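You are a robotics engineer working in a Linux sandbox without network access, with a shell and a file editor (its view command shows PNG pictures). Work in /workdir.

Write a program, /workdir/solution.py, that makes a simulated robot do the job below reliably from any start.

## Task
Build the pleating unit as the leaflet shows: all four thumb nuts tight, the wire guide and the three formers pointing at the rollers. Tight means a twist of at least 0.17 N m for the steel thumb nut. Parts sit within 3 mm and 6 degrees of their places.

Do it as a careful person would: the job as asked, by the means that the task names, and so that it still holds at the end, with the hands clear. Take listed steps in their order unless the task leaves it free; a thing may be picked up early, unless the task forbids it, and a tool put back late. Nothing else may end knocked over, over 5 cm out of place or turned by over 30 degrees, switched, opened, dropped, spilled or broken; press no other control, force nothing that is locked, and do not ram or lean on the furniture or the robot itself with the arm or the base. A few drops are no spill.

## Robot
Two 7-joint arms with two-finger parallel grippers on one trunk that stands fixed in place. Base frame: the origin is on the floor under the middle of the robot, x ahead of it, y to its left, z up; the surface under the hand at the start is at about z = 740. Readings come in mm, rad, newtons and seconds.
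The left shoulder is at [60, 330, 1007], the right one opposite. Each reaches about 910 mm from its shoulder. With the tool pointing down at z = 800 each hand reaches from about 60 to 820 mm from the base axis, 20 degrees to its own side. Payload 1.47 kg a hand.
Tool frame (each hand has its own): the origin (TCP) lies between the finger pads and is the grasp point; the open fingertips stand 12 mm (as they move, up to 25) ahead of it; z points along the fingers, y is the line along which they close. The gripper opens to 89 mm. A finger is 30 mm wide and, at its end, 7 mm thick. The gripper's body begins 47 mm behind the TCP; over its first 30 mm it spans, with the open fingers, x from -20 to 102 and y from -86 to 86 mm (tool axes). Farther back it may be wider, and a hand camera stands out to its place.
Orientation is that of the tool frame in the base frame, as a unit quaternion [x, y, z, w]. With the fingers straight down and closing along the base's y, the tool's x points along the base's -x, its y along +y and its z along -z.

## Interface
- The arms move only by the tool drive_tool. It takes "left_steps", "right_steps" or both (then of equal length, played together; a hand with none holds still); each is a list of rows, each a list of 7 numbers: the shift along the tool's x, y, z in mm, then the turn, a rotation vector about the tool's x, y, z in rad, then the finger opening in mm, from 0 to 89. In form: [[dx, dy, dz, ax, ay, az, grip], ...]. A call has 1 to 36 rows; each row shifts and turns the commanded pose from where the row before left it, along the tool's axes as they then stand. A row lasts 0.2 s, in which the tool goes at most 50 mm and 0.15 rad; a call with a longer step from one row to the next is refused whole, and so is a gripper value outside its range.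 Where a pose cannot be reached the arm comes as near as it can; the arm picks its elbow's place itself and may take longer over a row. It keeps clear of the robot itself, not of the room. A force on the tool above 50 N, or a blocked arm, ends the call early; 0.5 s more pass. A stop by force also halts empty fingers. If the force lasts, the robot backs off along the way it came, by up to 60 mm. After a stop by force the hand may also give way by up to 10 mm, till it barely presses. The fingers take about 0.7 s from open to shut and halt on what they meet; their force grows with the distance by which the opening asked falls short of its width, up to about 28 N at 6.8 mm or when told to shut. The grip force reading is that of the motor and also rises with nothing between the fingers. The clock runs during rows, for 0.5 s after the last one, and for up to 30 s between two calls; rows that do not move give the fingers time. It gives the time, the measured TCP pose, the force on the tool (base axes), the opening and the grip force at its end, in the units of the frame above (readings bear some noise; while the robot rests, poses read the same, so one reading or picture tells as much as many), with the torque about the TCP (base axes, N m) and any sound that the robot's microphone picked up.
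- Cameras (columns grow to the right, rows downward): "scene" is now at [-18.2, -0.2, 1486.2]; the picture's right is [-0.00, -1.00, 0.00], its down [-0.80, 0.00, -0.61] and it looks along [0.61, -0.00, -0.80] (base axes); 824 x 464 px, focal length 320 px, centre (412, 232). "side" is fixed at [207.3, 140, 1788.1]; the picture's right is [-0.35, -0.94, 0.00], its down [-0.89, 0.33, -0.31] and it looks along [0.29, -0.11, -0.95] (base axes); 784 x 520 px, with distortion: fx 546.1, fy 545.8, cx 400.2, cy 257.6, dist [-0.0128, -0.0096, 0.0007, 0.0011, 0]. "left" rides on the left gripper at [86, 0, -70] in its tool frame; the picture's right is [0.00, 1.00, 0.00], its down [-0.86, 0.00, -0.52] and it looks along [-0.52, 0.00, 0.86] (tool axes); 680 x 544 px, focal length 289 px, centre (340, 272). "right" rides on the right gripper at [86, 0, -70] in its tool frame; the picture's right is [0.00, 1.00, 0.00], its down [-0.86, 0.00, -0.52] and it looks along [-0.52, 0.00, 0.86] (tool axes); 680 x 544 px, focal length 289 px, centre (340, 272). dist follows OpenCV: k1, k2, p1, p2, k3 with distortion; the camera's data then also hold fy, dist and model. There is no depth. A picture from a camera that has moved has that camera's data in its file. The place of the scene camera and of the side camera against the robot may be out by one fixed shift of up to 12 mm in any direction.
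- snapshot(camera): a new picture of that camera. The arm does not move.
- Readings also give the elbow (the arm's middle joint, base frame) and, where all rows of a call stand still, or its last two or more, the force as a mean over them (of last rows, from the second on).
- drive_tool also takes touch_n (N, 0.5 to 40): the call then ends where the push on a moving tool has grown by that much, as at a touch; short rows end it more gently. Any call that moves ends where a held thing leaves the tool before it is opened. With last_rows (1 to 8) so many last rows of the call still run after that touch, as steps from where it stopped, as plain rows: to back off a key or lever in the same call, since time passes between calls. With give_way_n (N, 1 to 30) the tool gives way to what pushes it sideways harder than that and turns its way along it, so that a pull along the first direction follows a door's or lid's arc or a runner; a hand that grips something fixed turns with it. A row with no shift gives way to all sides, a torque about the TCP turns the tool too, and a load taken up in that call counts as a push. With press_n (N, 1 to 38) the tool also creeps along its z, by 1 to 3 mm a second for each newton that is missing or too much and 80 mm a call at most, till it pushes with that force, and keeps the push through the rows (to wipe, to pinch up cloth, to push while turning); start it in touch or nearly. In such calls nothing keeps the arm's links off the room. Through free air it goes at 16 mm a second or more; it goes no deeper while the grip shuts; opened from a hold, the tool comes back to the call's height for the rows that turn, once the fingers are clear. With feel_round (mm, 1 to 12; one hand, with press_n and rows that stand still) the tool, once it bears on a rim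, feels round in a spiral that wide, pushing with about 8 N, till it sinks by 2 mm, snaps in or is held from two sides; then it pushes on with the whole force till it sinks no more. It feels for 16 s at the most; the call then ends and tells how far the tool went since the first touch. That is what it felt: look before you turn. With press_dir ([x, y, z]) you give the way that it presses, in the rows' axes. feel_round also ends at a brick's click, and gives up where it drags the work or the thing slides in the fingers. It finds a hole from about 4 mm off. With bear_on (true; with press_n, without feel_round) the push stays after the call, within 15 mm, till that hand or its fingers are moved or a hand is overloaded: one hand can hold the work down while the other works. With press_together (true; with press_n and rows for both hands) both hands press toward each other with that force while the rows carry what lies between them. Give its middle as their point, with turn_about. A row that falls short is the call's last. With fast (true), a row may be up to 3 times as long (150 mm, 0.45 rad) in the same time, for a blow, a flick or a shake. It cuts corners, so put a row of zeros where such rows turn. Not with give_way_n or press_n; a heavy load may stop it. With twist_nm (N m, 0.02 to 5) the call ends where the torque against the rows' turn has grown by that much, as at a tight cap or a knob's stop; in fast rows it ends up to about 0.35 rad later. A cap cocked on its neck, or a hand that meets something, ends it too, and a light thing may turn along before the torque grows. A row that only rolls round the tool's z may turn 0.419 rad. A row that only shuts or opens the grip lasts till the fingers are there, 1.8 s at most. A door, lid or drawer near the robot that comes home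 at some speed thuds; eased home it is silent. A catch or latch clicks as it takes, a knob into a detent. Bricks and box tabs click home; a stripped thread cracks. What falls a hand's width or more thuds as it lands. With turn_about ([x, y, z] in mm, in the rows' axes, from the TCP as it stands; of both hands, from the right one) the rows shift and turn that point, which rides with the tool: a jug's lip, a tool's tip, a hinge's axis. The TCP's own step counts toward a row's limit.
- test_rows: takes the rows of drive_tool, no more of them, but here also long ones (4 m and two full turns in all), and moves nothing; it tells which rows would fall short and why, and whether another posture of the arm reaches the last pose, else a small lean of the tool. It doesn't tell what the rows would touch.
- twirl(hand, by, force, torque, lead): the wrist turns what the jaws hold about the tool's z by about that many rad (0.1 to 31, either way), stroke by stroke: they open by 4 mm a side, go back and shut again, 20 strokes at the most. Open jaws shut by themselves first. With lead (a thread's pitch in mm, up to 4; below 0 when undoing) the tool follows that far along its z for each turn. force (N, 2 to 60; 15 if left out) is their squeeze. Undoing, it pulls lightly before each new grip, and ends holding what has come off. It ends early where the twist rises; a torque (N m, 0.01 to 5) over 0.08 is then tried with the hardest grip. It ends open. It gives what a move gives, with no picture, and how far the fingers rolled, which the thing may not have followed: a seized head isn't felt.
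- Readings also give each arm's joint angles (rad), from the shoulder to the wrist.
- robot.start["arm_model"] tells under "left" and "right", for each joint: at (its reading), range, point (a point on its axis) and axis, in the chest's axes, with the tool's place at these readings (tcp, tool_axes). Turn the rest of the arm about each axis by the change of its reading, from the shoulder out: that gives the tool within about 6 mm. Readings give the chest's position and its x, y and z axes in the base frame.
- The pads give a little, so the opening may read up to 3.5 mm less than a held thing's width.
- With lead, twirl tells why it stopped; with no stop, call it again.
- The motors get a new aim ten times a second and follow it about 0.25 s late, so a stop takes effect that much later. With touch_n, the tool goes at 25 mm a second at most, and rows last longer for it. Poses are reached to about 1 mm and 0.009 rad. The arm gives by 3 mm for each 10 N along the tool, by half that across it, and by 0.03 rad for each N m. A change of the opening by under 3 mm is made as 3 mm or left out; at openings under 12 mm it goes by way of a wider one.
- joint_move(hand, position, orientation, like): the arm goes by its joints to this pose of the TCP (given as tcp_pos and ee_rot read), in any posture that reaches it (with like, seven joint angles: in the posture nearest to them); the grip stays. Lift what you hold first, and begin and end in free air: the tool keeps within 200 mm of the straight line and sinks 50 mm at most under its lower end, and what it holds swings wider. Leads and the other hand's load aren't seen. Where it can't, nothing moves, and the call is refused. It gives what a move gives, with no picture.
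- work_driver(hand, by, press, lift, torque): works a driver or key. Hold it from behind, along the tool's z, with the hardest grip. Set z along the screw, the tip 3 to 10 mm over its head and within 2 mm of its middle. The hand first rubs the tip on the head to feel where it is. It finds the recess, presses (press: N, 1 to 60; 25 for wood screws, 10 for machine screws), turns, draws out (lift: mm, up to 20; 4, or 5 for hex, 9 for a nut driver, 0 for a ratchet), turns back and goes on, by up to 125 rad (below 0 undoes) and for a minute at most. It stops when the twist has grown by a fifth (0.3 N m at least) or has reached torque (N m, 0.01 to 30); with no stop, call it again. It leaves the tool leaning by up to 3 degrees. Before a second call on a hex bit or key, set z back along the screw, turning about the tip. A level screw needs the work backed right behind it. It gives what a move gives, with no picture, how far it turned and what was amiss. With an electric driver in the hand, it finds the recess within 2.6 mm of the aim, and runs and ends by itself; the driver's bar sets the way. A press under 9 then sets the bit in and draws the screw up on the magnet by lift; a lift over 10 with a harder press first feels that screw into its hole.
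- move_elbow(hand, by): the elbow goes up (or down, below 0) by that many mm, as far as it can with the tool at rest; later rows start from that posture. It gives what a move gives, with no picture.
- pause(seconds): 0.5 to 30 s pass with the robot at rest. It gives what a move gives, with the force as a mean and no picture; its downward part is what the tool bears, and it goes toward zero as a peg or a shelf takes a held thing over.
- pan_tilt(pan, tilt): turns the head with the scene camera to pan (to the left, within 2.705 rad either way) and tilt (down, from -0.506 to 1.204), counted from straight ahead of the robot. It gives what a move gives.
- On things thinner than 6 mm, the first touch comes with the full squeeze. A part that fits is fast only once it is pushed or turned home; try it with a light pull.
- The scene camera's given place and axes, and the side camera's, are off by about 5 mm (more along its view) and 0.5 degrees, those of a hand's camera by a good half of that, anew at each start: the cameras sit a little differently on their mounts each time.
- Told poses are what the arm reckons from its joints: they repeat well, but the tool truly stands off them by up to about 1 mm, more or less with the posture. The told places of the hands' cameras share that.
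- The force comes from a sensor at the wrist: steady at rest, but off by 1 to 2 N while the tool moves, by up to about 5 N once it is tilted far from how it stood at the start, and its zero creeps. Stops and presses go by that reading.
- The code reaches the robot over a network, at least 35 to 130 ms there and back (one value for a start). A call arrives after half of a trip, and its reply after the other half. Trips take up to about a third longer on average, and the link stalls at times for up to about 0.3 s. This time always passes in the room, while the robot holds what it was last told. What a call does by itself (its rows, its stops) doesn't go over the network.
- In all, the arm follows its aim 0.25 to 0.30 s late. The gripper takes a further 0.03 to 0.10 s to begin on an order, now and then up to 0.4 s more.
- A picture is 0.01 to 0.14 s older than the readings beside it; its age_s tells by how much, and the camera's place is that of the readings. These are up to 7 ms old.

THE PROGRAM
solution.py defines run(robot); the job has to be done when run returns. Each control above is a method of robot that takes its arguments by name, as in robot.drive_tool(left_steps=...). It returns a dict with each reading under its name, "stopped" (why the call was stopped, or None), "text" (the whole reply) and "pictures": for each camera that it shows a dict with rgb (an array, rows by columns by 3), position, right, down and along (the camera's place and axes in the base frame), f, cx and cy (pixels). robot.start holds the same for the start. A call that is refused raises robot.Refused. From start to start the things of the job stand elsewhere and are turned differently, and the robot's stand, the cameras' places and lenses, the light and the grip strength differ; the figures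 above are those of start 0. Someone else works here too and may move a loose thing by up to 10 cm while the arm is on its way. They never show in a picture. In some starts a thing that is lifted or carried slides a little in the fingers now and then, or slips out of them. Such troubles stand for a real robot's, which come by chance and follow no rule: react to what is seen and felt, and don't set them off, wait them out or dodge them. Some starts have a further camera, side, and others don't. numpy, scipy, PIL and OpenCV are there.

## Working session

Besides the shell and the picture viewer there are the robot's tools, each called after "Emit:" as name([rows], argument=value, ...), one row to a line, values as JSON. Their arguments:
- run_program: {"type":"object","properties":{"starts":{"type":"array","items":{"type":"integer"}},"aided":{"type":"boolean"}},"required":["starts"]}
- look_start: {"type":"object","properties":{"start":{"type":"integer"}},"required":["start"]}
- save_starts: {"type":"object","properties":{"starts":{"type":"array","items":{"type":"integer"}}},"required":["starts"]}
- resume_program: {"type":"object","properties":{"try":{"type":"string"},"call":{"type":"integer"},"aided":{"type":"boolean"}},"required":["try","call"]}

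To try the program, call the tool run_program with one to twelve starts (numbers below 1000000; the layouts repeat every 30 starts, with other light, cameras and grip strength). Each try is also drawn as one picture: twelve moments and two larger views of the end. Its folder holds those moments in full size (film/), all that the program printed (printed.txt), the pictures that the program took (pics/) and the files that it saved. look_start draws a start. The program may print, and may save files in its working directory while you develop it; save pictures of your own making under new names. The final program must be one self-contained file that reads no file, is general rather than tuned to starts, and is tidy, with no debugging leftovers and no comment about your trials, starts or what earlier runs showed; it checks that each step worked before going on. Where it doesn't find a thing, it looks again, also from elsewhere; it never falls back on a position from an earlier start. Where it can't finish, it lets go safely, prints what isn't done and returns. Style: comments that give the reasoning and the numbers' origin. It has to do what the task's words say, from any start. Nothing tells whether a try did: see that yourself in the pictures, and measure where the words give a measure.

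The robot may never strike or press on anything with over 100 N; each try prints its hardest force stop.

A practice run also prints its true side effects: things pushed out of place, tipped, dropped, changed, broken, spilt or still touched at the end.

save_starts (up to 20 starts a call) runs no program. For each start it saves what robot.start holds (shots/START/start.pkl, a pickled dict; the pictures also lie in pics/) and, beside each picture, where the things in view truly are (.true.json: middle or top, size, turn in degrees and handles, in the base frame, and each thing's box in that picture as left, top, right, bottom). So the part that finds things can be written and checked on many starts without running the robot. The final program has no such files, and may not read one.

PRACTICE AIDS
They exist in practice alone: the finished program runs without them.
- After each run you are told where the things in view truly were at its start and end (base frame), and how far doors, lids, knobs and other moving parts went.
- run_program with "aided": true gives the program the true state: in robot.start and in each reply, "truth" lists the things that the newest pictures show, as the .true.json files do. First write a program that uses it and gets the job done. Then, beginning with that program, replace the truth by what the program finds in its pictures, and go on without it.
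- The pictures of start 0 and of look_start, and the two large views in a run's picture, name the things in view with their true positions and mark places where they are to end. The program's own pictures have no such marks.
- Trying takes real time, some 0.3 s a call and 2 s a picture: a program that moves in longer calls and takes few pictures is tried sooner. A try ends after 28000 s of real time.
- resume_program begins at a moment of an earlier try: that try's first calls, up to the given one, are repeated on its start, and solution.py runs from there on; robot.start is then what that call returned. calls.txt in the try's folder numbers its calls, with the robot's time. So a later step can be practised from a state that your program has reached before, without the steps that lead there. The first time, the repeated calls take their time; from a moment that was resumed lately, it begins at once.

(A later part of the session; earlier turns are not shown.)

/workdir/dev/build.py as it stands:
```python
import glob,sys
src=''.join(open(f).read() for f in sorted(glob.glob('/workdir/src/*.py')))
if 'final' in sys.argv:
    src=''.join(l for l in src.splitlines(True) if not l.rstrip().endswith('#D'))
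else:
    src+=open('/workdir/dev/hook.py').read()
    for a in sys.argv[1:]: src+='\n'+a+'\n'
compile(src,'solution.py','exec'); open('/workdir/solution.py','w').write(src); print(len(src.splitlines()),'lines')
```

```bash
cd /workdir && cat src/c_view.py; cat dev/lib.py; tail -5 solution.py
```

```text
# ---------------------------------------------------------------- one picture

CAMERA_AXES = pose(turn=-np.arctan2(86, 143) * Y) @ pose_of_axes((0, 0, 0), Y, -X, Z)


class View:
    """A hand camera's picture with the camera's pose and a colour class for each pixel."""

    def __init__(self, picture, tcp, opening, mount=None, tint=None):
        self.rgb = picture["rgb"].astype(np.float32)
        self.focal = picture["f"]
        self.centre = np.array([picture["cx"], picture["cy"]]) - 0.5   # pixel middles are whole numbers
        self.size = np.array(self.rgb.shape[1::-1])
        self.opening = opening
        # The picture's axes are given more finely than the tool's quaternion.
        u, _, vt = np.linalg.svd(np.column_stack([picture[k] for k in ("right", "down", "along")]))
        self.tool = pose_of_axes(tcp, *(u @ vt @ CAMERA_AXES[:3, :3].T).T)
        self.set_mount(mount)
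        self.tint = self.table_tint() if tint is None else tint
        self.paint = self.classify()

    def place(self, mount):
        self.camera = self.tool @ pose(CAMERA_AT) @ CAMERA_AXES @ mount
        self.eye = self.camera[:3, 3]

    def set_mount(self, mount):
        """mount: how the camera truly sits against its drawing; None while that is unknown."""
        self.place(np.eye(4) if mount is None else mount)
        self.fingers = Shape(step=100)
        for T, half in finger_boxes(self.opening):
            self.fingers.prism(rectangle(-half[0], half[0], -half[1], half[1]), -half[2], half[2], BLACK, T)
        # The gripper's body fills the rows from 465 on; an unknown mount shifts the fingers by 15 px.
        hand = self.outline(self.fingers, self.tool, 15 if mount is None else 3)
        hand[465:] = True
        self.open = ~hand

    def project(self, points):
        q = (points - self.eye) @ self.camera[:3, :3]
        return q[..., :2] / np.maximum(q[..., 2:], 5.0) * self.focal + self.centre

    def on_level(self, pixels, z):
        """Where the rays through these pixels meet the height z (far away if they don't)."""
        q = (np.asarray(pixels, float) - self.centre) / self.focal
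        rays = np.concatenate([q, np.ones(q.shape[:-1] + (1,))], -1) @ self.camera[:3, :3].T
        return self.eye + rays * (z - self.eye[2]) / np.minimum(rays[..., 2:], -1e-3)

    def inside(self, pixels, border=3):
        return ((pixels >= border) & (pixels < self.size - 1 - border)).all(-1)

    def look_up(self, image, pixels):
        u, v = np.moveaxis(np.clip(np.round(pixels), 0, self.size - 1).astype(int), -1, 0)
        return image[v, u]

    def outline(self, shape, T, grow=0):
        """Mask of the pixels that the shape covers."""
        mask = np.zeros(self.rgb.shape[:2], np.uint8)
        for solid in shape.solids:
            fill(mask, self.project(apply(T, solid.corners)), 1)
        if grow:
            mask = cv2.dilate(mask, cv2.getStructuringElement(cv2.MORPH_ELLIPSE, (2 * grow + 1,) * 2))
        return mask > 0

    def showing(self, area):
        """Mask of the pixels that look at this piece (x0, x1, y0, y1) of the table."""
        x, y, _ = np.moveaxis(self.on_level(np.indices(self.size).T, TABLE), -1, 0)
        return (x > area[0]) & (x < area[1]) & (y > area[2]) & (y < area[3]) & self.open

    def table_tint(self):
        """The table's colour with green as 1. It is the commonest colour; clipped pixels don't count."""
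        rgb = self.rgb[self.showing((300, 780, -480, 560))]
        rgb = rgb[(rgb[:, 1] > np.percentile(rgb[:, 1], 30))]
        rgb = rgb[rgb[:, 1] <= max(245, np.percentile(rgb[:, 1], 15))]
        return np.median(rgb / rgb[:, 1:2], 0)

    def classify(self):
        """Colours are taken against the table's, which removes the camera's cast and exposure."""
        smooth = cv2.GaussianBlur(self.rgb, (0, 0), 0.8)
        rgb = smooth / self.tint.astype(np.float32)
        hue, sat, value = cv2.split(cv2.cvtColor(rgb, cv2.COLOR_RGB2HSV))
        # The table is pale green, so against it grey steel lacks green, by 7 % or so.
        soft = cv2.GaussianBlur(rgb, (0, 0), 1.0)
        pink = (soft[..., 0] + soft[..., 2]) / (2 * soft[..., 1] + 1) - 1
        table = value[self.open & (sat < 0.05) & (value > 60)]
        value = value / (np.percentile(table, 70) if len(table) > 500 else np.percentile(value, 90))
        paint = np.full(hue.shape, BARE, np.uint8)
        paint[(pink > 0.024) & ((smooth[..., 1] < 245) | (value > 1.1)) | (value > 1.3)] = STEEL
        paint[(value < 0.6) & (sat > 0.1) & (hue > 200) & (hue < 305)] = SLATE
        paint[value < 0.36] = BLACK
        # Hues: red 3, orange 20, gold 36 and yellow 42, green 143, blue 224, purple 264.
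        for code, first, last, least in ((RED, -20, 11, 0.4), (ORANGE, 11, 28, 0.4), (AMBER, 28, 65, 0.35),
                                         (GREEN, 110, 175, 0.3), (BLUE, 205, 243, 0.42), (PURPLE, 250, 290, 0.3)):
            paint[((hue - first) % 360 < last - first) & (sat > least) & (value > 0.22)] = code
        return paint

    def edge_points(self, shape, T, hiders=()):
        """The shape's edge points that face the camera and that nothing hides, with their directions."""
        eye = apply(inv(T), self.eye)
        at, along, one, other = shape.edges.transpose(1, 0, 2)
        front = [((eye - at) * normal).sum(1) > 0 for normal in (one, other)]
        bend = (one * other).sum(1)
        facet = (bend > 0.9) & (bend < 0.9999)     # between facets of a round wall: seen only in outline
        keep = (front[0] ^ front[1]) | (front[0] & ~facet)
        at, along = at[keep], along[keep]
        points = apply(T, at)
        pixels = self.project(points)
        seen = self.inside(pixels, 5) & (pixels[:, 1] < 465)
        seen &= self.look_up(self.open, pixels) | (apply(inv(self.tool), points)[:, 2] < 45)
        for body, B in [(shape, T), (self.fingers, self.tool), *hiders]:
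            index = np.flatnonzero(seen)
            seen[index[hidden(body, B, points[index], self.eye)]] = False
        return at[seen], along[seen]

    def match_edges(self, T, at, along, span):
        """Looks across each model edge for the strongest change of colour within `span` pixels.

        Gives the normals in the picture, the pixels found and the steepness there.
        """
        if not len(at):
            return np.zeros((0, 2)), np.zeros((0, 2)), np.zeros(0)
        pixels = self.project(apply(T, at))
        tangent = unit(self.project(apply(T, at + 0.1 * along)) - pixels)
        normal = tangent[:, ::-1] * (1, -1)
        steps = np.arange(-span - 1.5, span + 1.6, 0.5)
        profile = 0
        for aside in (-1, 0, 1):
            q = ((pixels + aside * tangent)[:, None] + steps[:, None] * normal[:, None]).astype(np.float32)
            profile = profile + cv2.remap(self.rgb, q[..., 0], q[..., 1], cv2.INTER_LINEAR,
                                          borderMode=cv2.BORDER_REPLICATE) / 3
        slope = np.linalg.norm(profile[:, 2:] - profile[:, :-2], axis=2)
        steps = steps[1:-1]
        peak = (slope[:, 2:-2] >= slope[:, 1:-3]) & (slope[:, 2:-2] >= slope[:, 3:-1])
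        # The root keeps a faint edge in place from losing to a strong one farther off.
        score = peak * np.sqrt(slope[:, 2:-2]) * np.exp(-(steps[2:-2] / span) ** 2)
        i, rows = score.argmax(1) + 2, np.arange(len(at))
        a, b, c = (slope[rows, i + k] for k in (-2, 0, 2))
        offset = steps[i] + np.clip(0.5 * (a - c) / np.minimum(a - 2 * b + c, -1e-6), -0.5, 0.5)
        return normal, pixels + offset[:, None] * normal, b * (score.max(1) > 0)

    def fit(self, shape, T, spread, axes=np.eye(4), spans=(5, 3, 2, 1.5), hiders=()):
        """Moves the pose till the model's edges lie on the picture's.

        spread: how far it may be off, as three shifts and three turns along `axes`.
        Gives the pose and the share of the model's edges that the picture bears out.
        """
        R, spread, change, support = axes[:3, :3], np.asarray(spread, float), np.zeros(6), 0.0
        start = T
        for span in spans:
            at, along = self.edge_points(shape, T, hiders)
            if len(at) < 12:
                return T, 0.0
            normal, found, slope = self.match_edges(T, at, along, span)
            trust = np.clip((slope - 2) / 8, 0, 1)     # grain alone gives 2 grey levels a pixel
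            for _ in range(4):
                points = apply(T, at)
                pixels = self.project(points)
                miss = ((found - pixels) * normal).sum(1)
                # Pixels along the normal for each mm that a point moves.
                depth = (points - self.eye) @ self.camera[:3, 2]
                lean = -((pixels - self.centre) * normal).sum(1)
                pull = np.column_stack([normal * self.focal, lean]) / depth[:, None] @ self.camera[:3, :3].T
                J = np.hstack([pull @ R, np.cross(points - T[:3, 3], pull) @ R]) * spread
                weight = trust / (1 + (miss / max(0.4, span / 3)) ** 2) ** 2
                change += spread * np.linalg.solve(J.T * weight @ J + np.eye(6),
                                                   J.T @ (weight * miss) - change / np.maximum(spread, 1e-9))
                T = pose(start[:3, 3] + R @ change[:3], R @ change[3:]) @ shifted(start, -start[:3, 3])
            support = np.mean((abs(miss) < 0.9) & (slope > 3.5))
        return T, support

    def evidence(self, shape, T):
        """Edge points borne out, less those that are not. A notch or hole on the right face tips this."""
        at, along = self.edge_points(shape, T)
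        normal, found, slope = self.match_edges(T, at, along, 1.5)
        miss = ((found - self.project(apply(T, at))) * normal).sum(1)
        return 2 * np.count_nonzero((abs(miss) < 0.9) & (slope > 3.5)) - len(at)

    def best_fit(self, shape, guesses, spread, axes, hiders=()):
        """Fits from each (pose, handicap) guess. Gives the best pose and its quality, from 0 to 1."""
        fits = []
        for guess, handicap in guesses:
            T, support = self.fit(shape, guess, spread, axes, (4, 2.5, 1.5), hiders)
            fits.append((support - handicap, support, T))
        fits = sorted(fits, key=lambda f: -f[0])[:5]
        colours = [self.agreement(shape, T)[0] for _, _, T in fits]
        (_, support, T), right = max(zip(fits, colours), key=lambda f: f[0][0] + 0.5 * f[1])
        dbg("   fit", support, right)  #D
        return T, min(support, right + 0.3)

    def render(self, shape, T, scale=1.0):
        """The colour classes that the shape would show, on a canvas of its own, and that canvas's corner."""
        eye = apply(inv(T), self.eye)
        polygons = [np.clip(self.project(apply(T, s.corners)), -300, 980) for s in shape.solids]
        low = np.floor(np.vstack(polygons).min(0)) - 5
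        size = np.ceil((np.vstack(polygons).max(0) + 5 - low) * scale).astype(int)
        drawn = np.zeros(size[::-1], np.uint8)
        main = shape.solids[0]
        faces = main.planes[main.planes[:, :3] @ eye > main.planes[:, 3]]
        # Another solid is in front of the main one if it lies beyond a face that the eye sees.
        ahead = [(s.corners @ faces[:, :3].T > faces[:, 3] - 0.1).all(0).any() for s in shape.solids]
        for k in sorted(range(len(ahead)), key=lambda k: (bool(ahead[k]), k == 0)):
            fill(drawn, (polygons[k] - low) * scale, shape.solids[k].paint)
            if k == 0 and main.paint == STEEL:
                # Steel that mirrors the table looks like the table, so only faces that mirror upward count.
                sight = unit(main.corners.mean(0) - eye)
                upward = (sight - 2 * (faces[:, :3] @ sight)[:, None] * faces[:, :3]) @ T[2, :3] > 0.1
                lit = (abs(main.corners @ faces[upward, :3].T - faces[upward, 3]) < 1e-6).any(1)
                fill(drawn, (polygons[0] - low) * scale, UNSEEN)
                if lit.any():
                    fill(drawn, (polygons[0][lit] - low) * scale, STEEL)
            for ring, normal in shape.holes if k == 0 else ():
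                if (eye - ring[0]) @ normal > 0:
                    fill(drawn, (self.project(apply(T, ring)) - low) * scale, BLACK)
        return drawn, low

    def window(self, image, low, size, scale=1.0):
        """A piece of a class image, from the corner `low` on; UNSEEN beyond the picture."""
        M = np.array([[1 / scale, 0, low[0]], [0, 1 / scale, low[1]]])
        return cv2.warpAffine(image, M, tuple(int(n) for n in size), borderValue=UNSEEN,
                              flags=cv2.INTER_NEAREST | cv2.WARP_INVERSE_MAP)

    def agreement(self, shape, T, classes=None):
        """Shares of the shape: in its right colour, shown as bare table or plate, and in view.

        Its own colour spilling over the outline counts against the first.
        """
        drawn, low = self.render(shape, T)
        classes = np.where(self.open, self.paint, UNSEEN).astype(np.uint8) if classes is None else classes
        shown = self.window(classes, low, drawn.shape[::-1])
        body = (drawn > 0).astype(np.uint8)
        judged = (drawn > 0) & (drawn != UNSEEN)
        seen = judged & (shown != UNSEEN)
        if not seen.any():
            return 0.0, 0.0, 0.0
        ring = cv2.dilate(body, np.ones((9, 9))) > cv2.dilate(body, np.ones((5, 5)))
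        paint = shape.solids[0].paint
        right = (shown == drawn) | (drawn == BLACK) & (shown == paint)     # a far hole blurs away
        spill = np.mean(shown[ring] == paint)
        return (right[seen].mean() - 0.5 * spill, np.isin(shown[seen], (BARE, SLATE)).mean(),
                seen.sum() / judged.sum())

    def slide(self, shape, T, classes, blob_area, reach):
        """Shifts a guessed pose level, by up to `reach` mm, to where its colours fit best."""
        per_mm = self.focal / ((T[:3, 3] - self.eye) @ self.camera[:3, 2])
        scale = min(1.0, 0.6 / per_mm)
        drawn, low = self.render(shape, T, scale)
        margin = int(reach * per_mm * scale) + 1
        shown = self.window(classes, low - margin / scale, np.add(drawn.shape[::-1], 2 * margin), scale)

        def overlap(a, b):
            return cv2.matchTemplate(a.astype(np.float32), b.astype(np.float32), cv2.TM_CCORR)

        paint = shape.solids[0].paint
        covered = overlap(shown == paint, drawn == paint)
        right = covered + sum(overlap(shown == p, drawn == p) for p in {STEEL, BLACK} - {paint} if p in drawn)
        judged = (drawn > 0) & (drawn != UNSEEN)
        union = judged.sum() - 0.7 * overlap(shown == UNSEEN, judged) + 1
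        score = right / (union + np.maximum(blob_area * scale ** 2 - covered, 0))
        _, best, _, where = cv2.minMaxLoc(score)
        pixel = self.project(T[:3, 3]) + (np.array(where) - margin) / scale
        return best, shifted(T, self.on_level(pixel, T[2, 3]) - T[:3, 3])


def fill(image, pixels, value):
    """Paints the convex hull of the pixels, placed to a sixteenth of a pixel."""
    hull = cv2.convexHull(np.round(np.clip(pixels, -3000, 3000) * 16).astype(np.int32))
    cv2.fillConvexPoly(image, hull, int(value), shift=4)


def hidden(shape, T, points, eye):
    """Which points a shape hides from the eye. It is shrunk by 0.3 mm, not to hide its own edges."""
    points, eye = apply(inv(T), points), apply(inv(T), eye)
    out = np.zeros(len(points), bool)
    for solid in shape.solids:
        normals, reach = solid.planes[:, :3], solid.planes[:, 3] - 0.3
        rate = (points - eye) @ normals.T
        t = (reach - normals @ eye) / np.where(abs(rate) < 1e-9, 1e-9, rate)
        out |= np.where(rate < 0, t, 0).max(1) < np.minimum(np.where(rate < 0, 1, t).min(1), 1)
    return out


import glob,pickle,sys,json,time
src=''.join(open(f).read() for f in sorted(glob.glob('/workdir/src/*.py')))
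open('/workdir/tmp/all.py','w').write(src)
exec(compile(src,'/workdir/tmp/all.py','exec'))
np.set_printoptions(suppress=True,precision=2,linewidth=200)
def loadv(f,mount=None,tint=None):
    d=pickle.load(open(f,'rb')); p=d['pic']
    if p['rgb'].ndim<3: p['rgb']=cv2.imdecode(p['rgb'],1)
    h=d['cam']; v=View(p,np.array(d['state'][h+'_tcp_pos'],float),d['state'][h+'_opening'],mount,tint); v.truth=d.get('truth'); v.hand=h; v.told=np.array(p['position']); v.state=d['state']
    return v
PAL=np.array([[0,0,0],[190,220,190],[230,0,0],[255,120,0],[230,200,0],[0,150,0],[0,60,255],[150,0,220],[20,20,20],[90,90,140],[255,200,255],[0,0,0]],np.uint8)
def show(ims,cols,out='tmp/a.png',sc=1):
    ims=[np.clip(i,0,255).astype(np.uint8) for i in ims]
    while len(ims)%cols: ims.append(np.zeros_like(ims[0]))
    im=np.vstack([np.hstack(ims[i:i+cols]) for i in range(0,len(ims),cols)])[:,:,::-1]
    cv2.imwrite(out,cv2.resize(im,None,fx=sc,fy=sc,interpolation=cv2.INTER_AREA))
def draw(v,items,sc=1,gain=1):
    im=np.clip(cv2.resize(v.rgb,None,fx=sc,fy=sc,interpolation=cv2.INTER_CUBIC)*gain,0,255).astype(np.uint8)
    for shape,T in items:
        at,_=v.edge_points(shape,T)
        for u in (v.project(apply(T,at))+.5)*sc-.5: cv2.circle(im,tuple(np.round(u).astype(int).tolist()),1 if sc>2 else 0,(255,0,255),-1)
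    return im
NAMES={'gold saddle':GOLD_SADDLE,'black saddle':BLACK_SADDLE,'blue saddle':BLUE_SADDLE,'bare metal roller':BARE_ROLLER,'red rubber roller':RED_ROLLER,'steel thumb nut':NUT,'purple pleat former':PURPLE_FORMER,'green pleat former':GREEN_FORMER,'yellow pleat former':YELLOW_FORMER,'orange wire guide':WIRE_GUIDE}
def truthT(t):
    k=NAMES[t['name']]; T=pose(t['centre'],np.radians(t['yaw'])*Z)
    if k.family=='former': T=at_height(T@pose((0,-19.,0)),t['foot_top_z'][0])
    return k,T
def compare(W,truth,verbose=False):
    left=list(W.loose); out=[]; E=[]
    for t in truth:
        k,T=truthT(t); c=[p for p in left if p.kind is k and distance(p.T,T)<15]
        if not c: out.append(f'MISS {k.name} {T[:2,3]}'); continue
        p=c[0]; left.remove(p); a=0 if k is NUT else min(np.linalg.norm(rotvec(inv(T)@p.T@w)) for w in k.twins); d=distance(p.T,T); E.append((d,p.quality))
        if verbose or d>4 or a>.08 or p.kind.turns(p.T): out.append(f'{k.name} d={p.T[:3,3]-T[:3,3]} a={a:.2f} rest={p.kind.turns(p.T)} q={p.quality:.2f}')
    out+=[f'EXTRA {p.kind.name} {p.T[:2,3]} q={p.quality:.2f} rest={p.kind.turns(p.T)}' for p in left]
    E=np.array(E); return f'n={len(E)} dmed={np.median(E[:,0]):.1f} qmin={E[:,1].min():.2f} qmed={np.median(E[:,1]):.2f} '+'; '.join(out)
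import os
exec(open('/workdir/dev/hook.py').read())
_LOG=sys.stdout
def records(run):
    f=open(f'/workdir/runs/{run}/rec.pkl','rb'); start=pickle.load(f); out=[]
    while True:
        try: out.append(pickle.load(f))
        except EOFError: break
    files=sorted(glob.glob(f'/workdir/runs/{run}/pics/*.png')); files=[x for x in files if not os.path.basename(x).startswith('000')]
    snaps=[r for r in out if r[0]=='snapshot']
    assert len(files)==len(snaps),(len(files),len(snaps))
    for r,x in zip(snaps,files): r[2]['file']=x
    return start,out
class Done(BaseException): pass
class Replay:
    replay=True
    class Refused(Exception): pass
    def __init__(s,run,stop=None):
        global _REC
        s.start,s.rec=records(run); s.n=0; s.t=0; s.stop=stop; s.truth={}; _REC=s
    def __getattr__(s,name):
        def call(**k):
            if s.n>=len(s.rec) or s.n==s.stop: raise Done('end')
            nm,kk,r=s.rec[s.n]
            if nm!=name or set(k)!=set(kk) or kk.get('camera')!=k.get('camera'): raise Done(f'diverged at {s.n}: {nm} vs {name}')
            s.n+=1
            if isinstance(r,str): raise s.Refused(r)
            s.t=r.get('time',s.t)
            for x in r.get('truth') or []: s.truth[x['name'],tuple(x['centre'])]=x
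            if name=='snapshot':
                r=dict(r); r['pictures']={c:{**p,'rgb':cv2.imread(r['file'])[:,:,::-1].copy()} for c,p in r['pictures'].items()}
            return r
        return call
def replay(run,stop=None):
    R=Replay(run,stop); job=Job(R)
    try: job.build()
    except Done as e: print('replay:',e)
    return job,R
def snapviews(run,job=None):
    start,rec=records(run); st=dict(start); out={}
    for n,(nm,k,r) in enumerate(rec,1):
        if isinstance(r,str): continue
        if nm=='snapshot':
            h=k['camera']; H=job and [x for x in job.hands if x.side==h][0]
            out[n]=(lambda r=r,h=h,p=st[h+'_tcp_pos'],o=st[h+'_opening'],H=H: View({**r['pictures'][h],'rgb':cv2.imread(r['file'])[:,:,::-1].copy()},np.array(p,float),max(o,0),H and H.mount,H and H.tint))
        else: st.update(r)
    return out
    _LOG = open("log.txt", "w"); _REC = Recorder(robot); t0 = _time.process_time()
    try: _run(_REC)
    except Exception:
        dbg(traceback.format_exc()); print("EXC", traceback.format_exc()[-300:])
    dbg("cpu", _time.process_time() - t0)
```

```bash
cd /workdir && python dev/build.py "SKIP_TWIRL=True"
```

```text
1788 lines
```

Emit:
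run_program(starts=[0,5,8,10], aided=true)

```text
start 0: the program ran to its end; ended at 578 s after 301 calls; force stops 0; side effects: none; picture: runs/012_start0/film.png
truly, at the start (base frame, mm): gold saddle middle [441.0, 203.0, 751.0], turned -55.0 degrees; gold saddle middle [489.0, -419.0, 751.0], turned 178.0 degrees; bare metal roller middle [681.0, 289.0, 764.0], turned -98.0 degrees; black saddle middle [470.0, 33.0, 756.0], turned -99.0 degrees; black saddle middle [416.0, -63.0, 756.0], turned -47.0 degrees; red rubber roller middle [749.0, 280.0, 764.0], turned -98.0 degrees; blue saddle middle [415.0, 108.0, 748.0], turned 110.0 degrees; blue saddle middle [746.0, -132.0, 748.0], turned 155.0 degrees; orange wire guide middle [687.0, -330.0, 761.0], turned -108.0 degrees; yellow pleat former middle [677.0, -187.0, 758.0], turned -178.0 degrees; green pleat former middle [767.0, -325.0, 756.0], turned -150.0 degrees; purple pleat former middle [792.0, -228.0, 755.0], turned -62.0 degrees; steel thumb nut middle [603.0, -188.0, 747.0], turned 50.0 degrees; steel thumb nut middle [523.0, -256.0, 747.0], turned 32.0 degrees; steel thumb nut middle [377.0, -259.0, 747.0], turned 115.0 degrees; steel thumb nut middle [586.0, -280.0, 747.0], turned -116.0 degrees
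truly, at the end (base frame, mm): gold saddle middle [638.0, -112.0, 765.0], turned -90.0 degrees; gold saddle middle [638.0, 112.0, 765.0], turned 89.0 degrees; bare metal roller middle [638.0, 0.0, 775.0], turned 90.0 degrees; black saddle middle [638.0, 112.0, 792.0], turned -90.0 degrees; black saddle middle [639.0, -111.0, 792.0], turned -90.0 degrees; red rubber roller middle [638.0, 0.0, 808.0], turned 90.0 degrees; blue saddle middle [638.0, -112.0, 816.0], turned 90.0 degrees; blue saddle middle [638.0, 112.0, 816.0], turned 90.0 degrees; orange wire guide middle [687.0, -330.0, 761.0], turned -108.0 degrees; yellow pleat former middle [677.0, -187.0, 758.0], turned -178.0 degrees; green pleat former middle [767.0, -325.0, 756.0], turned -150.0 degrees; purple pleat former middle [792.0, -228.0, 755.0], turned -62.0 degrees; steel thumb nut middle [664.0, -112.0, 839.0], turned 104.0 degrees; steel thumb nut middle [722.0, -3.0, 747.0], turned 42.0 degrees; steel thumb nut middle [612.0, 112.0, 839.0], turned 166.0 degrees; steel thumb nut middle [612.0, -112.0, 839.0], turned -117.0 degrees
EXC py", line 1713, in run
    Job(robot).build()
    ~~~~~~~~~~~~~~~~^^
  File "solution.py", line 1695, in build
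    plan = self.work(seats)
  File "solution.py", line 1675, in work
    raise Trouble(f"there is no way to grip the {kind.name}")
<run_path>.Trouble: there is no way to grip the thumb nut

start 5: the program ran to its end; ended at 895 s after 404 calls; force stops 0; side effects: none; picture: runs/012_start5/film.png
truly, at the start (base frame, mm): gold saddle middle [328.0, 335.0, 751.0], turned 46.0 degrees; gold saddle middle [587.0, -415.0, 751.0], turned 10.0 degrees; bare metal roller middle [648.0, 397.0, 764.0], turned -86.0 degrees; black saddle middle [573.0, 383.0, 756.0], turned 142.0 degrees; black saddle middle [443.0, 131.0, 756.0], turned 50.0 degrees; red rubber roller middle [716.0, 401.0, 764.0], turned -86.0 degrees; blue saddle middle [762.0, 175.0, 748.0], turned -165.0 degrees; blue saddle middle [509.0, -181.0, 748.0], turned 23.0 degrees; orange wire guide middle [903.0, -182.0, 761.0], turned -114.0 degrees; yellow pleat former middle [744.0, 91.0, 758.0], turned 73.0 degrees; green pleat former middle [725.0, -362.0, 756.0], turned 113.0 degrees; purple pleat former middle [735.0, -20.0, 755.0], turned -151.0 degrees; steel thumb nut middle [561.0, -92.0, 747.0], turned -174.0 degrees; steel thumb nut middle [657.0, -90.0, 747.0], turned -63.0 degrees; steel thumb nut middle [696.0, -139.0, 747.0], turned 159.0 degrees; steel thumb nut middle [613.0, -240.0, 747.0], turned -49.0 degrees
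truly, at the end (base frame, mm): gold saddle middle [637.0, 213.0, 765.0], turned 90.0 degrees; gold saddle middle [637.0, -12.0, 765.0], turned 90.0 degrees; bare metal roller middle [638.0, 100.0, 775.0], turned 90.0 degrees; black saddle middle [638.0, -12.0, 792.0], turned 90.0 degrees; black saddle middle [637.0, 212.0, 792.0], turned 90.0 degrees; red rubber roller middle [638.0, 101.0, 808.0], turned 90.0 degrees; blue saddle middle [638.0, -12.0, 816.0], turned -90.0 degrees; blue saddle middle [637.0, 213.0, 816.0], turned 90.0 degrees; orange wire guide middle [903.0, -182.0, 761.0], turned -114.0 degrees; yellow pleat former middle [744.0, 91.0, 758.0], turned 73.0 degrees; green pleat former middle [725.0, -362.0, 756.0], turned 113.0 degrees; purple pleat former middle [735.0, -20.0, 755.0], turned -151.0 degrees; steel thumb nut middle [612.0, -12.0, 839.0], turned 162.0 degrees; steel thumb nut middle [663.0, 212.0, 839.0], turned -6.0 degrees; steel thumb nut middle [664.0, -12.0, 839.0], turned 145.0 degrees; steel thumb nut middle [611.0, 212.0, 839.0], turned 12.0 degrees
EXC 783, in run
    try: _run(_REC)
         ~~~~^^^^^^
  File "solution.py", line 1713, in run
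    Job(robot).build()
    ~~~~~~~~~~~~~~~~^^
  File "solution.py", line 1702, in build
    raise Trouble(f"the {seats[0].name} could not be fitted")
<run_path>.Trouble: the purple former could not be fitted

start 8: the program ran to its end; ended at 557 s after 307 calls; force stops 0; side effects: none; picture: runs/012_start8/film.png
truly, at the start (base frame, mm): gold saddle middle [429.0, 414.0, 751.0], turned 107.0 degrees; gold saddle middle [509.0, -185.0, 751.0], turned 64.0 degrees; bare metal roller middle [647.0, 380.0, 764.0], turned -85.0 degrees; black saddle middle [794.0, 404.0, 756.0], turned 162.0 degrees; black saddle middle [402.0, 158.0, 756.0], turned -158.0 degrees; red rubber roller middle [715.0, 386.0, 764.0], turned -85.0 degrees; blue saddle middle [510.0, 292.0, 748.0], turned -97.0 degrees; blue saddle middle [382.0, -264.0, 748.0], turned 11.0 degrees; orange wire guide middle [691.0, -299.0, 761.0], turned -124.0 degrees; yellow pleat former middle [701.0, -150.0, 758.0], turned -98.0 degrees; green pleat former middle [807.0, -296.0, 756.0], turned -3.0 degrees; purple pleat former middle [675.0, -219.0, 755.0], turned -103.0 degrees; steel thumb nut middle [489.0, -43.0, 747.0], turned -163.0 degrees; steel thumb nut middle [594.0, -165.0, 747.0], turned 76.0 degrees; steel thumb nut middle [510.0, -288.0, 747.0], turned 57.0 degrees; steel thumb nut middle [604.0, -221.0, 747.0], turned -103.0 degrees
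truly, at the end (base frame, mm): gold saddle middle [638.0, 163.0, 765.0], turned 90.0 degrees; gold saddle middle [638.0, -61.0, 765.0], turned 90.0 degrees; bare metal roller middle [638.0, 50.0, 775.0], turned 90.0 degrees; black saddle middle [638.0, -63.0, 792.0], turned 90.0 degrees; black saddle middle [638.0, 162.0, 792.0], turned -90.0 degrees; red rubber roller middle [638.0, 51.0, 808.0], turned 90.0 degrees; blue saddle middle [638.0, 161.0, 816.0], turned -90.0 degrees; blue saddle middle [638.0, -62.0, 816.0], turned 90.0 degrees; orange wire guide middle [691.0, -299.0, 761.0], turned -124.0 degrees; yellow pleat former middle [701.0, -150.0, 758.0], turned -98.0 degrees; green pleat former middle [807.0, -296.0, 756.0], turned -3.0 degrees; purple pleat former middle [765.0, -231.0, 755.0], turned -99.0 degrees; steel thumb nut middle [664.0, -62.0, 839.0], turned 166.0 degrees; steel thumb nut middle [612.0, 162.0, 839.0], turned 137.0 degrees; steel thumb nut middle [691.0, 110.0, 750.0], turned 80.0 degrees; steel thumb nut middle [612.0, -62.0, 839.0], turned -112.0 degrees
EXC py", line 1713, in run
    Job(robot).build()
    ~~~~~~~~~~~~~~~~^^
  File "solution.py", line 1695, in build
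    plan = self.work(seats)
  File "solution.py", line 1675, in work
    raise Trouble(f"there is no way to grip the {kind.name}")
<run_path>.Trouble: there is no way to grip the thumb nut

start 10: the program ran to its end; ended at 1072 s after 550 calls; force stops 0; side effects: none; picture: runs/012_start10/film.png
truly, at the start (base frame, mm): gold saddle middle [418.0, 25.0, 751.0], turned 34.0 degrees; gold saddle middle [519.0, -163.0, 751.0], turned -11.0 degrees; bare metal roller middle [481.0, 392.0, 756.0], turned -52.0 degrees; black saddle middle [365.0, 184.0, 756.0], turned -125.0 degrees; black saddle middle [438.0, -94.0, 756.0], turned -118.0 degrees; red rubber roller middle [687.0, 439.0, 764.0], turned -83.0 degrees; blue saddle middle [732.0, 262.0, 748.0], turned -33.0 degrees; blue saddle middle [391.0, -322.0, 748.0], turned 137.0 degrees; orange wire guide middle [694.0, -234.0, 761.0], turned -103.0 degrees; yellow pleat former middle [758.0, -5.0, 758.0], turned 159.0 degrees; green pleat former middle [780.0, -276.0, 756.0], turned -127.0 degrees; purple pleat former middle [735.0, -161.0, 755.0], turned 95.0 degrees; steel thumb nut middle [552.0, -81.0, 747.0], turned -70.0 degrees; steel thumb nut middle [615.0, -133.0, 747.0], turned 150.0 degrees; steel thumb nut middle [587.0, -247.0, 747.0], turned -74.0 degrees; steel thumb nut middle [641.0, -303.0, 747.0], turned -123.0 degrees
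truly, at the end (base frame, mm): gold saddle middle [638.0, 213.0, 765.0], turned 90.0 degrees; gold saddle middle [638.0, -12.0, 765.0], turned 90.0 degrees; bare metal roller middle [638.0, 102.0, 775.0], turned -90.0 degrees; black saddle middle [638.0, 213.0, 792.0], turned -90.0 degrees; black saddle middle [639.0, -12.0, 792.0], turned -90.0 degrees; red rubber roller middle [638.0, 100.0, 808.0], turned 90.0 degrees; blue saddle middle [638.0, 213.0, 816.0], turned -90.0 degrees; blue saddle middle [638.0, -12.0, 816.0], turned 90.0 degrees; orange wire guide middle [694.0, -234.0, 761.0], turned -103.0 degrees; yellow pleat former middle [758.0, -5.0, 758.0], turned 159.0 degrees; green pleat former middle [780.0, -276.0, 756.0], turned -127.0 degrees; purple pleat former middle [571.0, 34.0, 769.0], turned -90.0 degrees; steel thumb nut middle [612.0, 212.0, 839.0], turned -29.0 degrees; steel thumb nut middle [664.0, 212.0, 839.0], turned -145.0 degrees; steel thumb nut middle [664.0, -12.0, 839.0], turned -75.0 degrees; steel thumb nut middle [612.0, -12.0, 839.0], turned -124.0 degrees
EXC 1783, in run
    try: _run(_REC)
         ~~~~^^^^^^
  File "solution.py", line 1713, in run
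    Job(robot).build()
    ~~~~~~~~~~~~~~~~^^
  File "solution.py", line 1702, in build
    raise Trouble(f"the {seats[0].name} could not be fitted")
<run_path>.Trouble: the green former could not be fitted
```

```bash
cd /workdir && for s in 0 8; do echo "=== $s"; grep -E "PLAN|TROUB|STOP|seat|SLIPPED|DEVDROP|calib|again" runs/012_start$s/log.txt | cut -c1-230; done
```

```text
=== 0
[19 t=34] calibrated right [-0.91  2.44 -3.96] [-4.49  3.12 -1.62] [602.52  -0.27] 0.36 0.07
[28 t=55] calibrated left [-0.11  2.32 -2.2 ] [-0.55  1.63  2.49] [602.88  -0.34] -3.32 0.09
[28 t=55] PLAN gold saddle [443. 203. 751.] turns 0.0 q 0.94 right w 16.0 open 34.0 lean 0.0 G [ 0.   0.  23.1] cost 0.9 -> right gold saddle drop 8
[31 t=77]    again [  45.36 -622.55    0.  ] 0.93 0.83 False False
[31 t=77]    again [-1.15  0.06  0.  ] 0.0 0.94 False True
[48 t=106] seat right gold saddle [-0.17 -0.33  0.02] 0.13 0.91 | est-true [ 0.17 -0.71 -0.18] yaw -90.0 tilt 0
[48 t=106] PLAN gold saddle [ 488. -420.  751.] turns 0.0 q 0.83 right w 16.0 open 34.0 lean 7.5 G [ 0.   -3.24 24.62] cost 1.64 -> left gold saddle drop 10
[50 t=111]    again [ 0.5  -0.18  0.  ] 0.0 0.96 False True
[70 t=152] seat left gold saddle [ 0.31 -0.26  0.39] 0.48 0.85 | est-true [-0.27 -0.03  0.19] yaw 89.0 tilt 0
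[70 t=152] PLAN bare roller [683. 288. 764.] turns 0.0 q 0.76 left w 32.0 open 50.0 lean 0.0 G [ 0.   0.  13.7] cost 0.6 -> bare roller drop 0
[73 t=165]    again [ -2.74 -12.58   0.  ] 0.0 0.71 False True
[96 t=212] seat bare roller [ 0.59 -0.01 -1.03] -0.78 0.93 | est-true [ 0.33  0.23 -0.23] yaw 90.0 tilt 2
[96 t=212] PLAN black saddle [416. -64. 756.] turns 0.0 q 0.9 right w 16.0 open 34.0 lean 0.0 G [ 0.   0.  23.1] cost 0.02 -> right black saddle drop 0
[99 t=220]    again [53.48 96.37  0.  ] 0.91 0.89 False True
[99 t=220]    again [-0.13 -0.28  0.  ] 0.0 0.94 False True
[116 t=249] seat right black saddle [0.21 0.34 0.4 ] 0.53 0.86 | est-true [-0.53 -1.07  0.2 ] yaw -90.0 tilt 0
[116 t=249] PLAN black saddle [469.  33. 756.] turns 0.0 q 0.89 left w 16.0 open 34.0 lean 0.0 G [ 0.   0.  23.1] cost 0.07 -> left black saddle drop 0
[119 t=258]    again [0.66 0.31 0.  ] 0.0 0.92 False True
[135 t=283] seat left black saddle [ 0.31 -0.05 -0.09] 0.02 0.89 | est-true [ 0.04  0.32 -0.29] yaw -90.0 tilt 0
[135 t=283] PLAN red roller [749. 280. 764.] turns 0.0 q 0.87 left w 32.0 open 50.0 lean 0.0 G [ 0.   0.  13.7] cost 0.6 -> red roller drop 0
[137 t=288]    again [-0.86 -3.72  0.  ] 0.0 0.73 False True
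[154 t=320] seat red roller [ 0.2 -0.   0.3] 1.13 0.83 | est-true [0.89 0.18 0.1 ] yaw 90.0 tilt 0
[154 t=320] PLAN blue saddle [416. 110. 748.] turns 0.0 q 0.81 right w 16.0 open 34.0 lean 0.0 G [ 0.   0.  20.1] cost 0.93 -> right blue saddle drop 8
[157 t=329]    again [ 329.71 -242.96    0.  ] 0.77 0.94 False False
[157 t=329]    again [-0.89 -2.67  0.  ] 0.0 0.94 False True
[175 t=357] seat right blue saddle [-0.17 -0.16  0.82] 0.98 0.96 | est-true [ 0.19 -0.4   0.62] yaw 90.0 tilt 0
[175 t=357] PLAN blue saddle [ 745. -133.  748.] turns 0.0 q 0.94 right w 16.0 open 27.0 lean 7.5 G [ 0.    2.85 21.67] cost 1.58 -> left blue saddle drop 6
[177 t=361]    again [ 0.7  -0.44 -0.  ] 0.0 0.94 False True
[194 t=388] seat left blue saddle [0.08 0.04 0.96] 1.04 0.96 | est-true [ 0.67 -0.14  0.76] yaw 90.0 tilt 0
[194 t=388] PLAN thumb nut [ 376. -258.  747.] turns 0.0 q 0.77 left w 24.0 open 42.0 lean 0.0 G [ 0.   0.  21.1] cost 0.37 -> near left thumb nut drop 0
[197 t=403]    again [227.9  69.7   0. ] 0.0 0.83 False True
[197 t=403]    again [147.5   1.3   0. ] 0.0 0.89 False True
[197 t=403]    again [210.67 -22.79   0.  ] 0.0 0.81 False True
[197 t=403]    again [ 0.25 -1.31  0.  ] 0.0 0.86 False True
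[204 t=412] STOP drive_tool stopped in row 1 (left hand): the held thing left the tool; the commanded pose is now the measured one
[204 t=412] SLIPPED [ 376.7 -259.4  905.4]
[204 t=412] TROUBLE the thumb nut slipped out of the fingers
[207 t=414] PLAN thumb nut [ 379. -260.  747.] turns 0.0 q 0.86 left w 24.0 open 42.0 lean 0.0 G [ 0.   0.  21.1] cost 0.37 -> near left thumb nut drop 0
[209 t=420]    again [225.71  70.88   0.  ] 0.0 0.86 False True
[209 t=420]    again [145.2    2.54   0.  ] 0.0 0.87 False True
[209 t=420]    again [208.36 -21.55   0.  ] 0.0 0.85 False True
[209 t=420]    again [ 0.04 -0.02  0.  ] 0.0 0.86 False True
[234 t=460] seat near left thumb nut [-0.13 -0.08  8.65] 8.76 0.83 | est-true [-0.13 -0.23  0.45] yaw 166.0 tilt 0
[234 t=460] PLAN thumb nut [ 587. -281.  747.] turns 0.0 q 0.85 right w 24.0 open 42.0 lean 0.0 G [ 0.   0.  21.1] cost 0.38 -> near right thumb nut drop 0
[237 t=471]    again [15.47 93.06  0.  ] 0.0 0.92 False True
[237 t=471]    again [-64.3   24.72   0.  ] 0.0 0.88 False True
[237 t=471]    again [-1.51  0.95  0.  ] 0.0 0.92 False True
[255 t=497] seat near right thumb nut [-0.01 -0.07  7.65] 7.74 0.78 | est-true [-0.59 -0.3  -0.55] yaw -117.0 tilt 0
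[255 t=497] PLAN thumb nut [ 523. -257.  747.] turns 0.0 q 0.88 right w 24.0 open 42.0 lean 0.0 G [ 0.   0.  21.1] cost 0.39 -> far right thumb nut drop 0
[257 t=502]    again [79.9  68.08  0.  ] 0.0 0.89 False True
[257 t=502]    again [ 0.12 -0.28  0.  ] 0.0 0.95 False True
[275 t=529] seat far right thumb nut [-0.06  0.13  0.59] 0.62 0.49 | est-true [51.93 -0.37 -7.61] yaw -117.0 tilt 0
[275 t=529] TROUBLE the far right thumb nut is not in its place
[278 t=531] PLAN thumb nut [ 603. -188.  747.] turns 0.0 q 0.93 right w 24.0 open 42.0 lean 0.0 G [ 0.   0.  21.1] cost 0.55 -> far right thumb nut drop 0
[280 t=537]    again [-0.1   0.11  0.  ] 0.0 0.89 False True
[298 t=565] seat far right thumb nut [ 0.07 -0.01  8.85] 8.92 0.84 | est-true [ 0.3  -0.46  0.65] yaw 104.0 tilt 0
[298 t=565] PLAN thumb nut [722.  -5. 748.] turns 0.5 q 0.82 left w 24.0 open 42.0 lean 7.32 G [ 0.    3.01 22.84] cost 1.53 -> [463.  72. 770.] drop 0.0
[301 t=578]    again [-136.02 -241.37    4.1 ] 0.98 0.78 True True
    plan = self.work(seats)
=== 8
[19 t=33] calibrated right [ 0.56 -2.36  2.32] [-4.83 -4.7  -0.13] [602.36  49.98] 0.87 0.13
[28 t=54] calibrated left [ 1.07 -1.07 -0.84] [-6.35 -2.02  1.6 ] [602.63  50.05] 1.23 0.13
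[28 t=54] PLAN gold saddle [429. 414. 751.] turns 0.0 q 0.84 left w 16.0 open 34.0 lean 0.0 G [ 0.   0.  23.1] cost 0.86 -> left gold saddle drop 8
[30 t=66]    again [  80.59 -599.15    0.  ] 0.76 0.91 False False
[30 t=66]    again [ 0.43 -0.54  0.  ] 0.0 0.92 False True
[46 t=94] seat left gold saddle [0.18 0.45 0.08] 0.37 0.89 | est-true [ 0.56 -0.66 -0.12] yaw 90.0 tilt 0
[46 t=94] PLAN gold saddle [ 509. -185.  751.] turns 0.0 q 0.91 left w 16.0 open 34.0 lean 0.0 G [ 0.   0.  23.1] cost 0.91 -> right gold saddle drop 8
[48 t=98]    again [ 0.11 -0.18  0.  ] 0.0 0.91 False True
[66 t=127] seat right gold saddle [-0.13  0.73  0.92] 1.25 0.88 | est-true [ 1.18 -0.5   0.72] yaw 90.0 tilt 0
[66 t=127] PLAN bare roller [647. 381. 764.] turns 0.0 q 0.86 left w 32.0 open 50.0 lean 0.0 G [ 0.   0.  13.7] cost 0.61 -> bare roller drop 0
[68 t=132]    again [ 1.96 -0.17  0.  ] 0.03 0.65 False True
[85 t=164] seat bare roller [ 0.15 -0.22 -0.59] -0.55 0.9 | est-true [ 0.59 -0.16  0.21] yaw 90.0 tilt 1
[85 t=164] PLAN black saddle [402. 157. 756.] turns 0.0 q 0.85 left w 16.0 open 34.0 lean 0.0 G [ 0.   0.  23.1] cost 0.11 -> left black saddle drop 0
[87 t=168]    again [392.15 246.79   0.  ] 0.69 0.95 False False
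[87 t=168]    again [0.01 0.93 0.  ] 0.0 0.94 False True
[104 t=196] seat left black saddle [ 0.08 -0.09  0.3 ] 0.37 0.86 | est-true [0.45 0.12 0.1 ] yaw -90.0 tilt 0
[104 t=196] PLAN black saddle [794. 403. 756.] turns 0.0 q 0.95 left w 16.0 open 34.0 lean 15.0 G [ 0.    6.91 25.79] cost 1.27 -> right black saddle drop 0
[106 t=201]    again [-0.14 -0.14 -0.  ] 0.0 0.93 False True
[125 t=234] seat right black saddle [ 0.51 -0.4   0.19] 0.33 0.87 | est-true [ 0.05 -0.42 -0.01] yaw 90.0 tilt 0
[125 t=234] PLAN red roller [716. 385. 764.] turns 0.0 q 0.85 left w 32.0 open 50.0 lean 0.0 G [ 0.   0.  13.7] cost 0.6 -> red roller drop 0
[127 t=240]    again [ 0.2  -1.06  0.  ] 0.0 0.77 False True
[145 t=274] seat red roller [-0.08 -0.52  1.41] 2.27 0.83 | est-true [ 0.24 -1.02  1.21] yaw 90.0 tilt 2
[145 t=274] PLAN blue saddle [511. 292. 748.] turns 0.0 q 0.9 left w 16.0 open 34.0 lean 0.0 G [ 0.   0.  20.1] cost 0.86 -> left blue saddle drop 8
[147 t=278]    again [-129.35 -556.73    0.  ] 1.25 0.93 False False
[147 t=278]    again [-0.37 -0.32  0.  ] 0.0 0.93 False True
[163 t=302] seat left blue saddle [ 0.14 -0.57  0.42] 0.52 0.93 | est-true [ 0.28 -0.37  0.22] yaw -90.0 tilt 0
[163 t=302] PLAN blue saddle [ 382. -265.  748.] turns 0.0 q 0.93 left w 16.0 open 34.0 lean 0.0 G [ 0.   0.  20.1] cost 0.89 -> right blue saddle drop 8
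[165 t=307]    again [-0.01 -0.01  0.  ] 0.0 0.93 False True
[183 t=336] seat right blue saddle [0.22 0.3  0.82] 1.18 0.92 | est-true [0.78 0.15 0.62] yaw 90.0 tilt 0
[183 t=336] PLAN thumb nut [ 604. -221.  747.] turns 0.0 q 0.83 right w 24.0 open 42.0 lean 0.0 G [ 0.   0.  21.1] cost 0.37 -> near right thumb nut drop 0
[186 t=349]    again [-114.37  177.33    0.  ] 0.0 0.87 False True
[186 t=349]    again [-9.69 55.25  0.  ] 0.0 0.79 False True
[186 t=349]    again [-94.43 -66.73   0.  ] 0.0 0.74 False True
[186 t=349]    again [-0.08  0.03  0.  ] 0.0 0.79 False True
[203 t=373] seat near right thumb nut [0.13 0.24 8.68] 8.74 0.77 | est-true [ 0.61 -0.06  0.48] yaw -112.0 tilt 0
[203 t=373] PLAN thumb nut [490. -44. 747.] turns 0.0 q 0.87 right w 24.0 open 42.0 lean 0.0 G [ 0.   0.  21.1] cost 0.38 -> far right thumb nut drop 0
[205 t=379]    again [ 104.4  -122.11    0.  ] 0.0 0.86 False True
[205 t=379]    again [  19.47 -244.38    0.  ] 0.0 0.75 False True
[205 t=379]    again [-0.62 -0.29  0.  ] 0.0 0.89 False True
[225 t=409] seat far right thumb nut [-0.03  0.14  7.88] 7.95 0.75 | est-true [-0.28 -0.34 -0.32] yaw 166.0 tilt 0
[225 t=409] PLAN thumb nut [ 594. -166.  747.] turns 0.0 q 0.86 right w 24.0 open 42.0 lean 0.0 G [ 0.   0.  21.1] cost 0.38 -> [440.  95. 768.] drop 0.0
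[227 t=416]    again [ -84.5  -121.67    0.  ] 0.0 0.77 False True
[227 t=416]    again [ 0.32 -0.15  0.  ] 0.0 0.82 False True
[241 t=438] PLAN thumb nut [441.  95. 747.] turns 0.0 q 0.9 left w 24.0 open 42.0 lean 0.0 G [ 0.   0.  21.1] cost 0.37 -> near left thumb nut drop 0
[244 t=448]    again [0.51 0.45 0.  ] 0.0 0.86 False True
[259 t=469] seat near left thumb nut [0.14 0.06 8.27] 8.33 0.79 | est-true [ 0.35 -0.02  0.07] yaw 137.0 tilt 0
[266 t=482] PLAN thumb nut [ 518. -253.  782.] turns 0.5 q 0.86 right w 24.0 open 42.0 lean 12.01 G [ 0.   0.  21.1] cost 1.01 -> [465.  95. 768.] drop 0.0
[268 t=491]    again [ -9.78 -35.46 -37.38] 0.28 0.85 True True
[268 t=491] PLAN thumb nut [ 508. -288.  745.] turns 0.5 q 0.85 right w 24.0 open 42.0 lean 1.73 G [  0.     3.27 -24.83] cost 1.13 -> [463.  92. 772.] drop 0.0
[270 t=497]    again [0.73 0.04 1.59] 0.02 0.89 True True
[284 t=520] PLAN thumb nut [466.  96. 747.] turns 0.0 q 0.85 left w 24.0 open 42.0 lean 0.0 G [ 0.   0.  21.1] cost 0.37 -> far left thumb nut drop 0
[287 t=529]    again [-0.89  0.76 -2.07] 0.09 0.91 True True
[287 t=529] PLAN thumb nut [465.  96. 745.] turns 0.0 q 0.91 left w 24.0 open 42.0 lean 5.32 G [ 0.   0.  25.1] cost 1.29 -> far left thumb nut drop 0
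[289 t=532]    again [ 1.81 -0.57  2.07] 0.09 0.89 False True
[304 t=555] seat far left thumb nut [-0.01  0.04 -0.1 ] -0.08 0.41 | est-true [52.33  0.05 -8.3 ] yaw 137.0 tilt 0
[304 t=555] TROUBLE the far left thumb nut is not in its place
    plan = self.work(seats)
```

```bash
cd /workdir && sed -n '/^\[257 /,/^\[301 /p' runs/012_start0/log.txt | cut -c1-200 | head -60; echo; sed -n '/^\[289 /,/^\[307 /p' runs/012_start8/log.txt | cut -c1-200 | head -30
```

```text
[257 t=502]    again [79.9  68.08  0.  ] 0.0 0.89 False True
[257 t=502]    again [ 0.12 -0.28  0.  ] 0.0 0.95 False True
[261 t=509] gripped thumb nut 23.2 24.0 [-0.52 -0.38 -0.3 ] [-0.1, 0.1, 0.0]
[262 t=509]    fit 0.72 0.96
[262 t=509] hold [ 0.59  0.06 -0.34] [ 0.04  0.62 -0.  ] 0.72 | est-true [ 0.24 -0.41  0.34] yaw 32.0 tilt 0
[265 t=514]    fit 0.86 0.72
[265 t=514] hold [-7.13  0.06  5.79] [   0.03 -197.15    0.  ] 0.86 | est-true [-7.11 -0.23 -4.85] yaw 17.0 tilt 0
[265 t=514] plate [-0.13 -0.04] -1.62 0.92
[269 t=521] settled [-0.36 -0.18 21.08] [-1.33  2.17 -4.91]
[270 t=524]    down to 11.2 height 12.68 [-1.3, 0.0, 3.5] [0.0, 0.04, 0.02]
[271 t=525]    down to 7.0 height 12.58 [-0.3, -0.2, 0.3] [0.0, 0.01, 0.03]
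[275 t=529] plate [ 0.1  -0.16] -1.52 0.95
[275 t=529]    fit 0.49 0.25
[275 t=529] seat far right thumb nut [-0.06  0.13  0.59] 0.62 0.49 | est-true [51.93 -0.37 -7.61] yaw -117.0 tilt 0
[275 t=529] TROUBLE the far right thumb nut is not in its place
[278 t=531] PLAN thumb nut [ 603. -188.  747.] turns 0.0 q 0.93 right w 24.0 open 42.0 lean 0.0 G [ 0.   0.  21.1] cost 0.55 -> far right thumb nut drop 0
[280 t=537]    again [-0.1   0.11  0.  ] 0.0 0.89 False True
[284 t=545] gripped thumb nut 23.2 24.0 [-0.31  0.05  0.6 ] [0.0, 0.1, 0.2]
[285 t=545]    fit 0.84 0.99
[285 t=545] hold [-0.09  0.19 -0.1 ] [ 0.06 -3.61  0.  ] 0.84 | est-true [-0.72 -0.21  0.1 ] yaw 50.0 tilt 0
[288 t=550]    fit 0.81 0.78
[288 t=550] hold [ 0.06  0.08 -0.06] [-0.01 -1.08  0.  ] 0.81 | est-true [ 0.22 -0.76 -0.34] yaw 104.0 tilt 0
[288 t=550] plate [ 0.11 -0.07] -1.95 0.97
[292 t=557] settled [ 0.08 -0.03 20.86] [0.04 2.69 5.59]
[293 t=560]    down to 11.2 height 11.26 [-0.3, -0.2, -0.2] [0.01, -0.04, 0.01]
[294 t=562]    down to 7.0 height 8.26 [0.2, -0.2, -0.1] [-0.03, 0.02, 0.01]
[298 t=565] plate [ 0.31 -0.13] -1.3 0.93
[298 t=565]    fit 0.84 0.87
[298 t=565] seat far right thumb nut [ 0.07 -0.01  8.85] 8.92 0.84 | est-true [ 0.3  -0.46  0.65] yaw 104.0 tilt 0
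[298 t=565] PLAN thumb nut [722.  -5. 748.] turns 0.5 q 0.82 left w 24.0 open 42.0 lean 7.32 G [ 0.    3.01 22.84] cost 1.53 -> [463.  72. 770.] drop 0.0
[301 t=578]    again [-136.02 -241.37    4.1 ] 0.98 0.78 True True

[289 t=532]    again [ 1.81 -0.57  2.07] 0.09 0.89 False True
[293 t=540] gripped thumb nut 23.0 24.0 [-0.24  0.14  0.3 ] [-0.6, 0.3, 0.7]
[294 t=540]    fit 0.81 1.0
[294 t=540] hold [-0.46 -0.02  0.26] [ 0.   -4.54  0.  ] 0.81 | est-true [ 0.25 -0.06 -0.16] yaw 103.0 tilt 0
[297 t=544]    fit 0.78 0.8
[297 t=544] hold [-6.35 -0.    5.71] [ -0.01 -98.29  -0.  ] 0.78 | est-true [-6.1  -0.2  -6.02] yaw 133.0 tilt 1
[297 t=544] plate [0.03 0.02] -0.9 0.94
[298 t=546] settled [ 0.13 -0.13 21.43] [1.89 6.81 1.77]
[299 t=549]    down to 11.2 height 11.92 [-0.4, 0.4, 1.3] [-0.09, -0.06, 0.0]
[300 t=551]    down to 7.0 height 11.43 [-0.6, 0.4, 0.5] [-0.07, -0.05, 0.01]
[304 t=555] plate [ 0.21 -0.05] -1.2 0.81
[304 t=555]    fit 0.41 0.27
[304 t=555] seat far left thumb nut [-0.01  0.04 -0.1 ] -0.08 0.41 | est-true [52.33  0.05 -8.3 ] yaw 137.0 tilt 0
[304 t=555] TROUBLE the far left thumb nut is not in its place
[307 t=557] Traceback (most recent call last):
```

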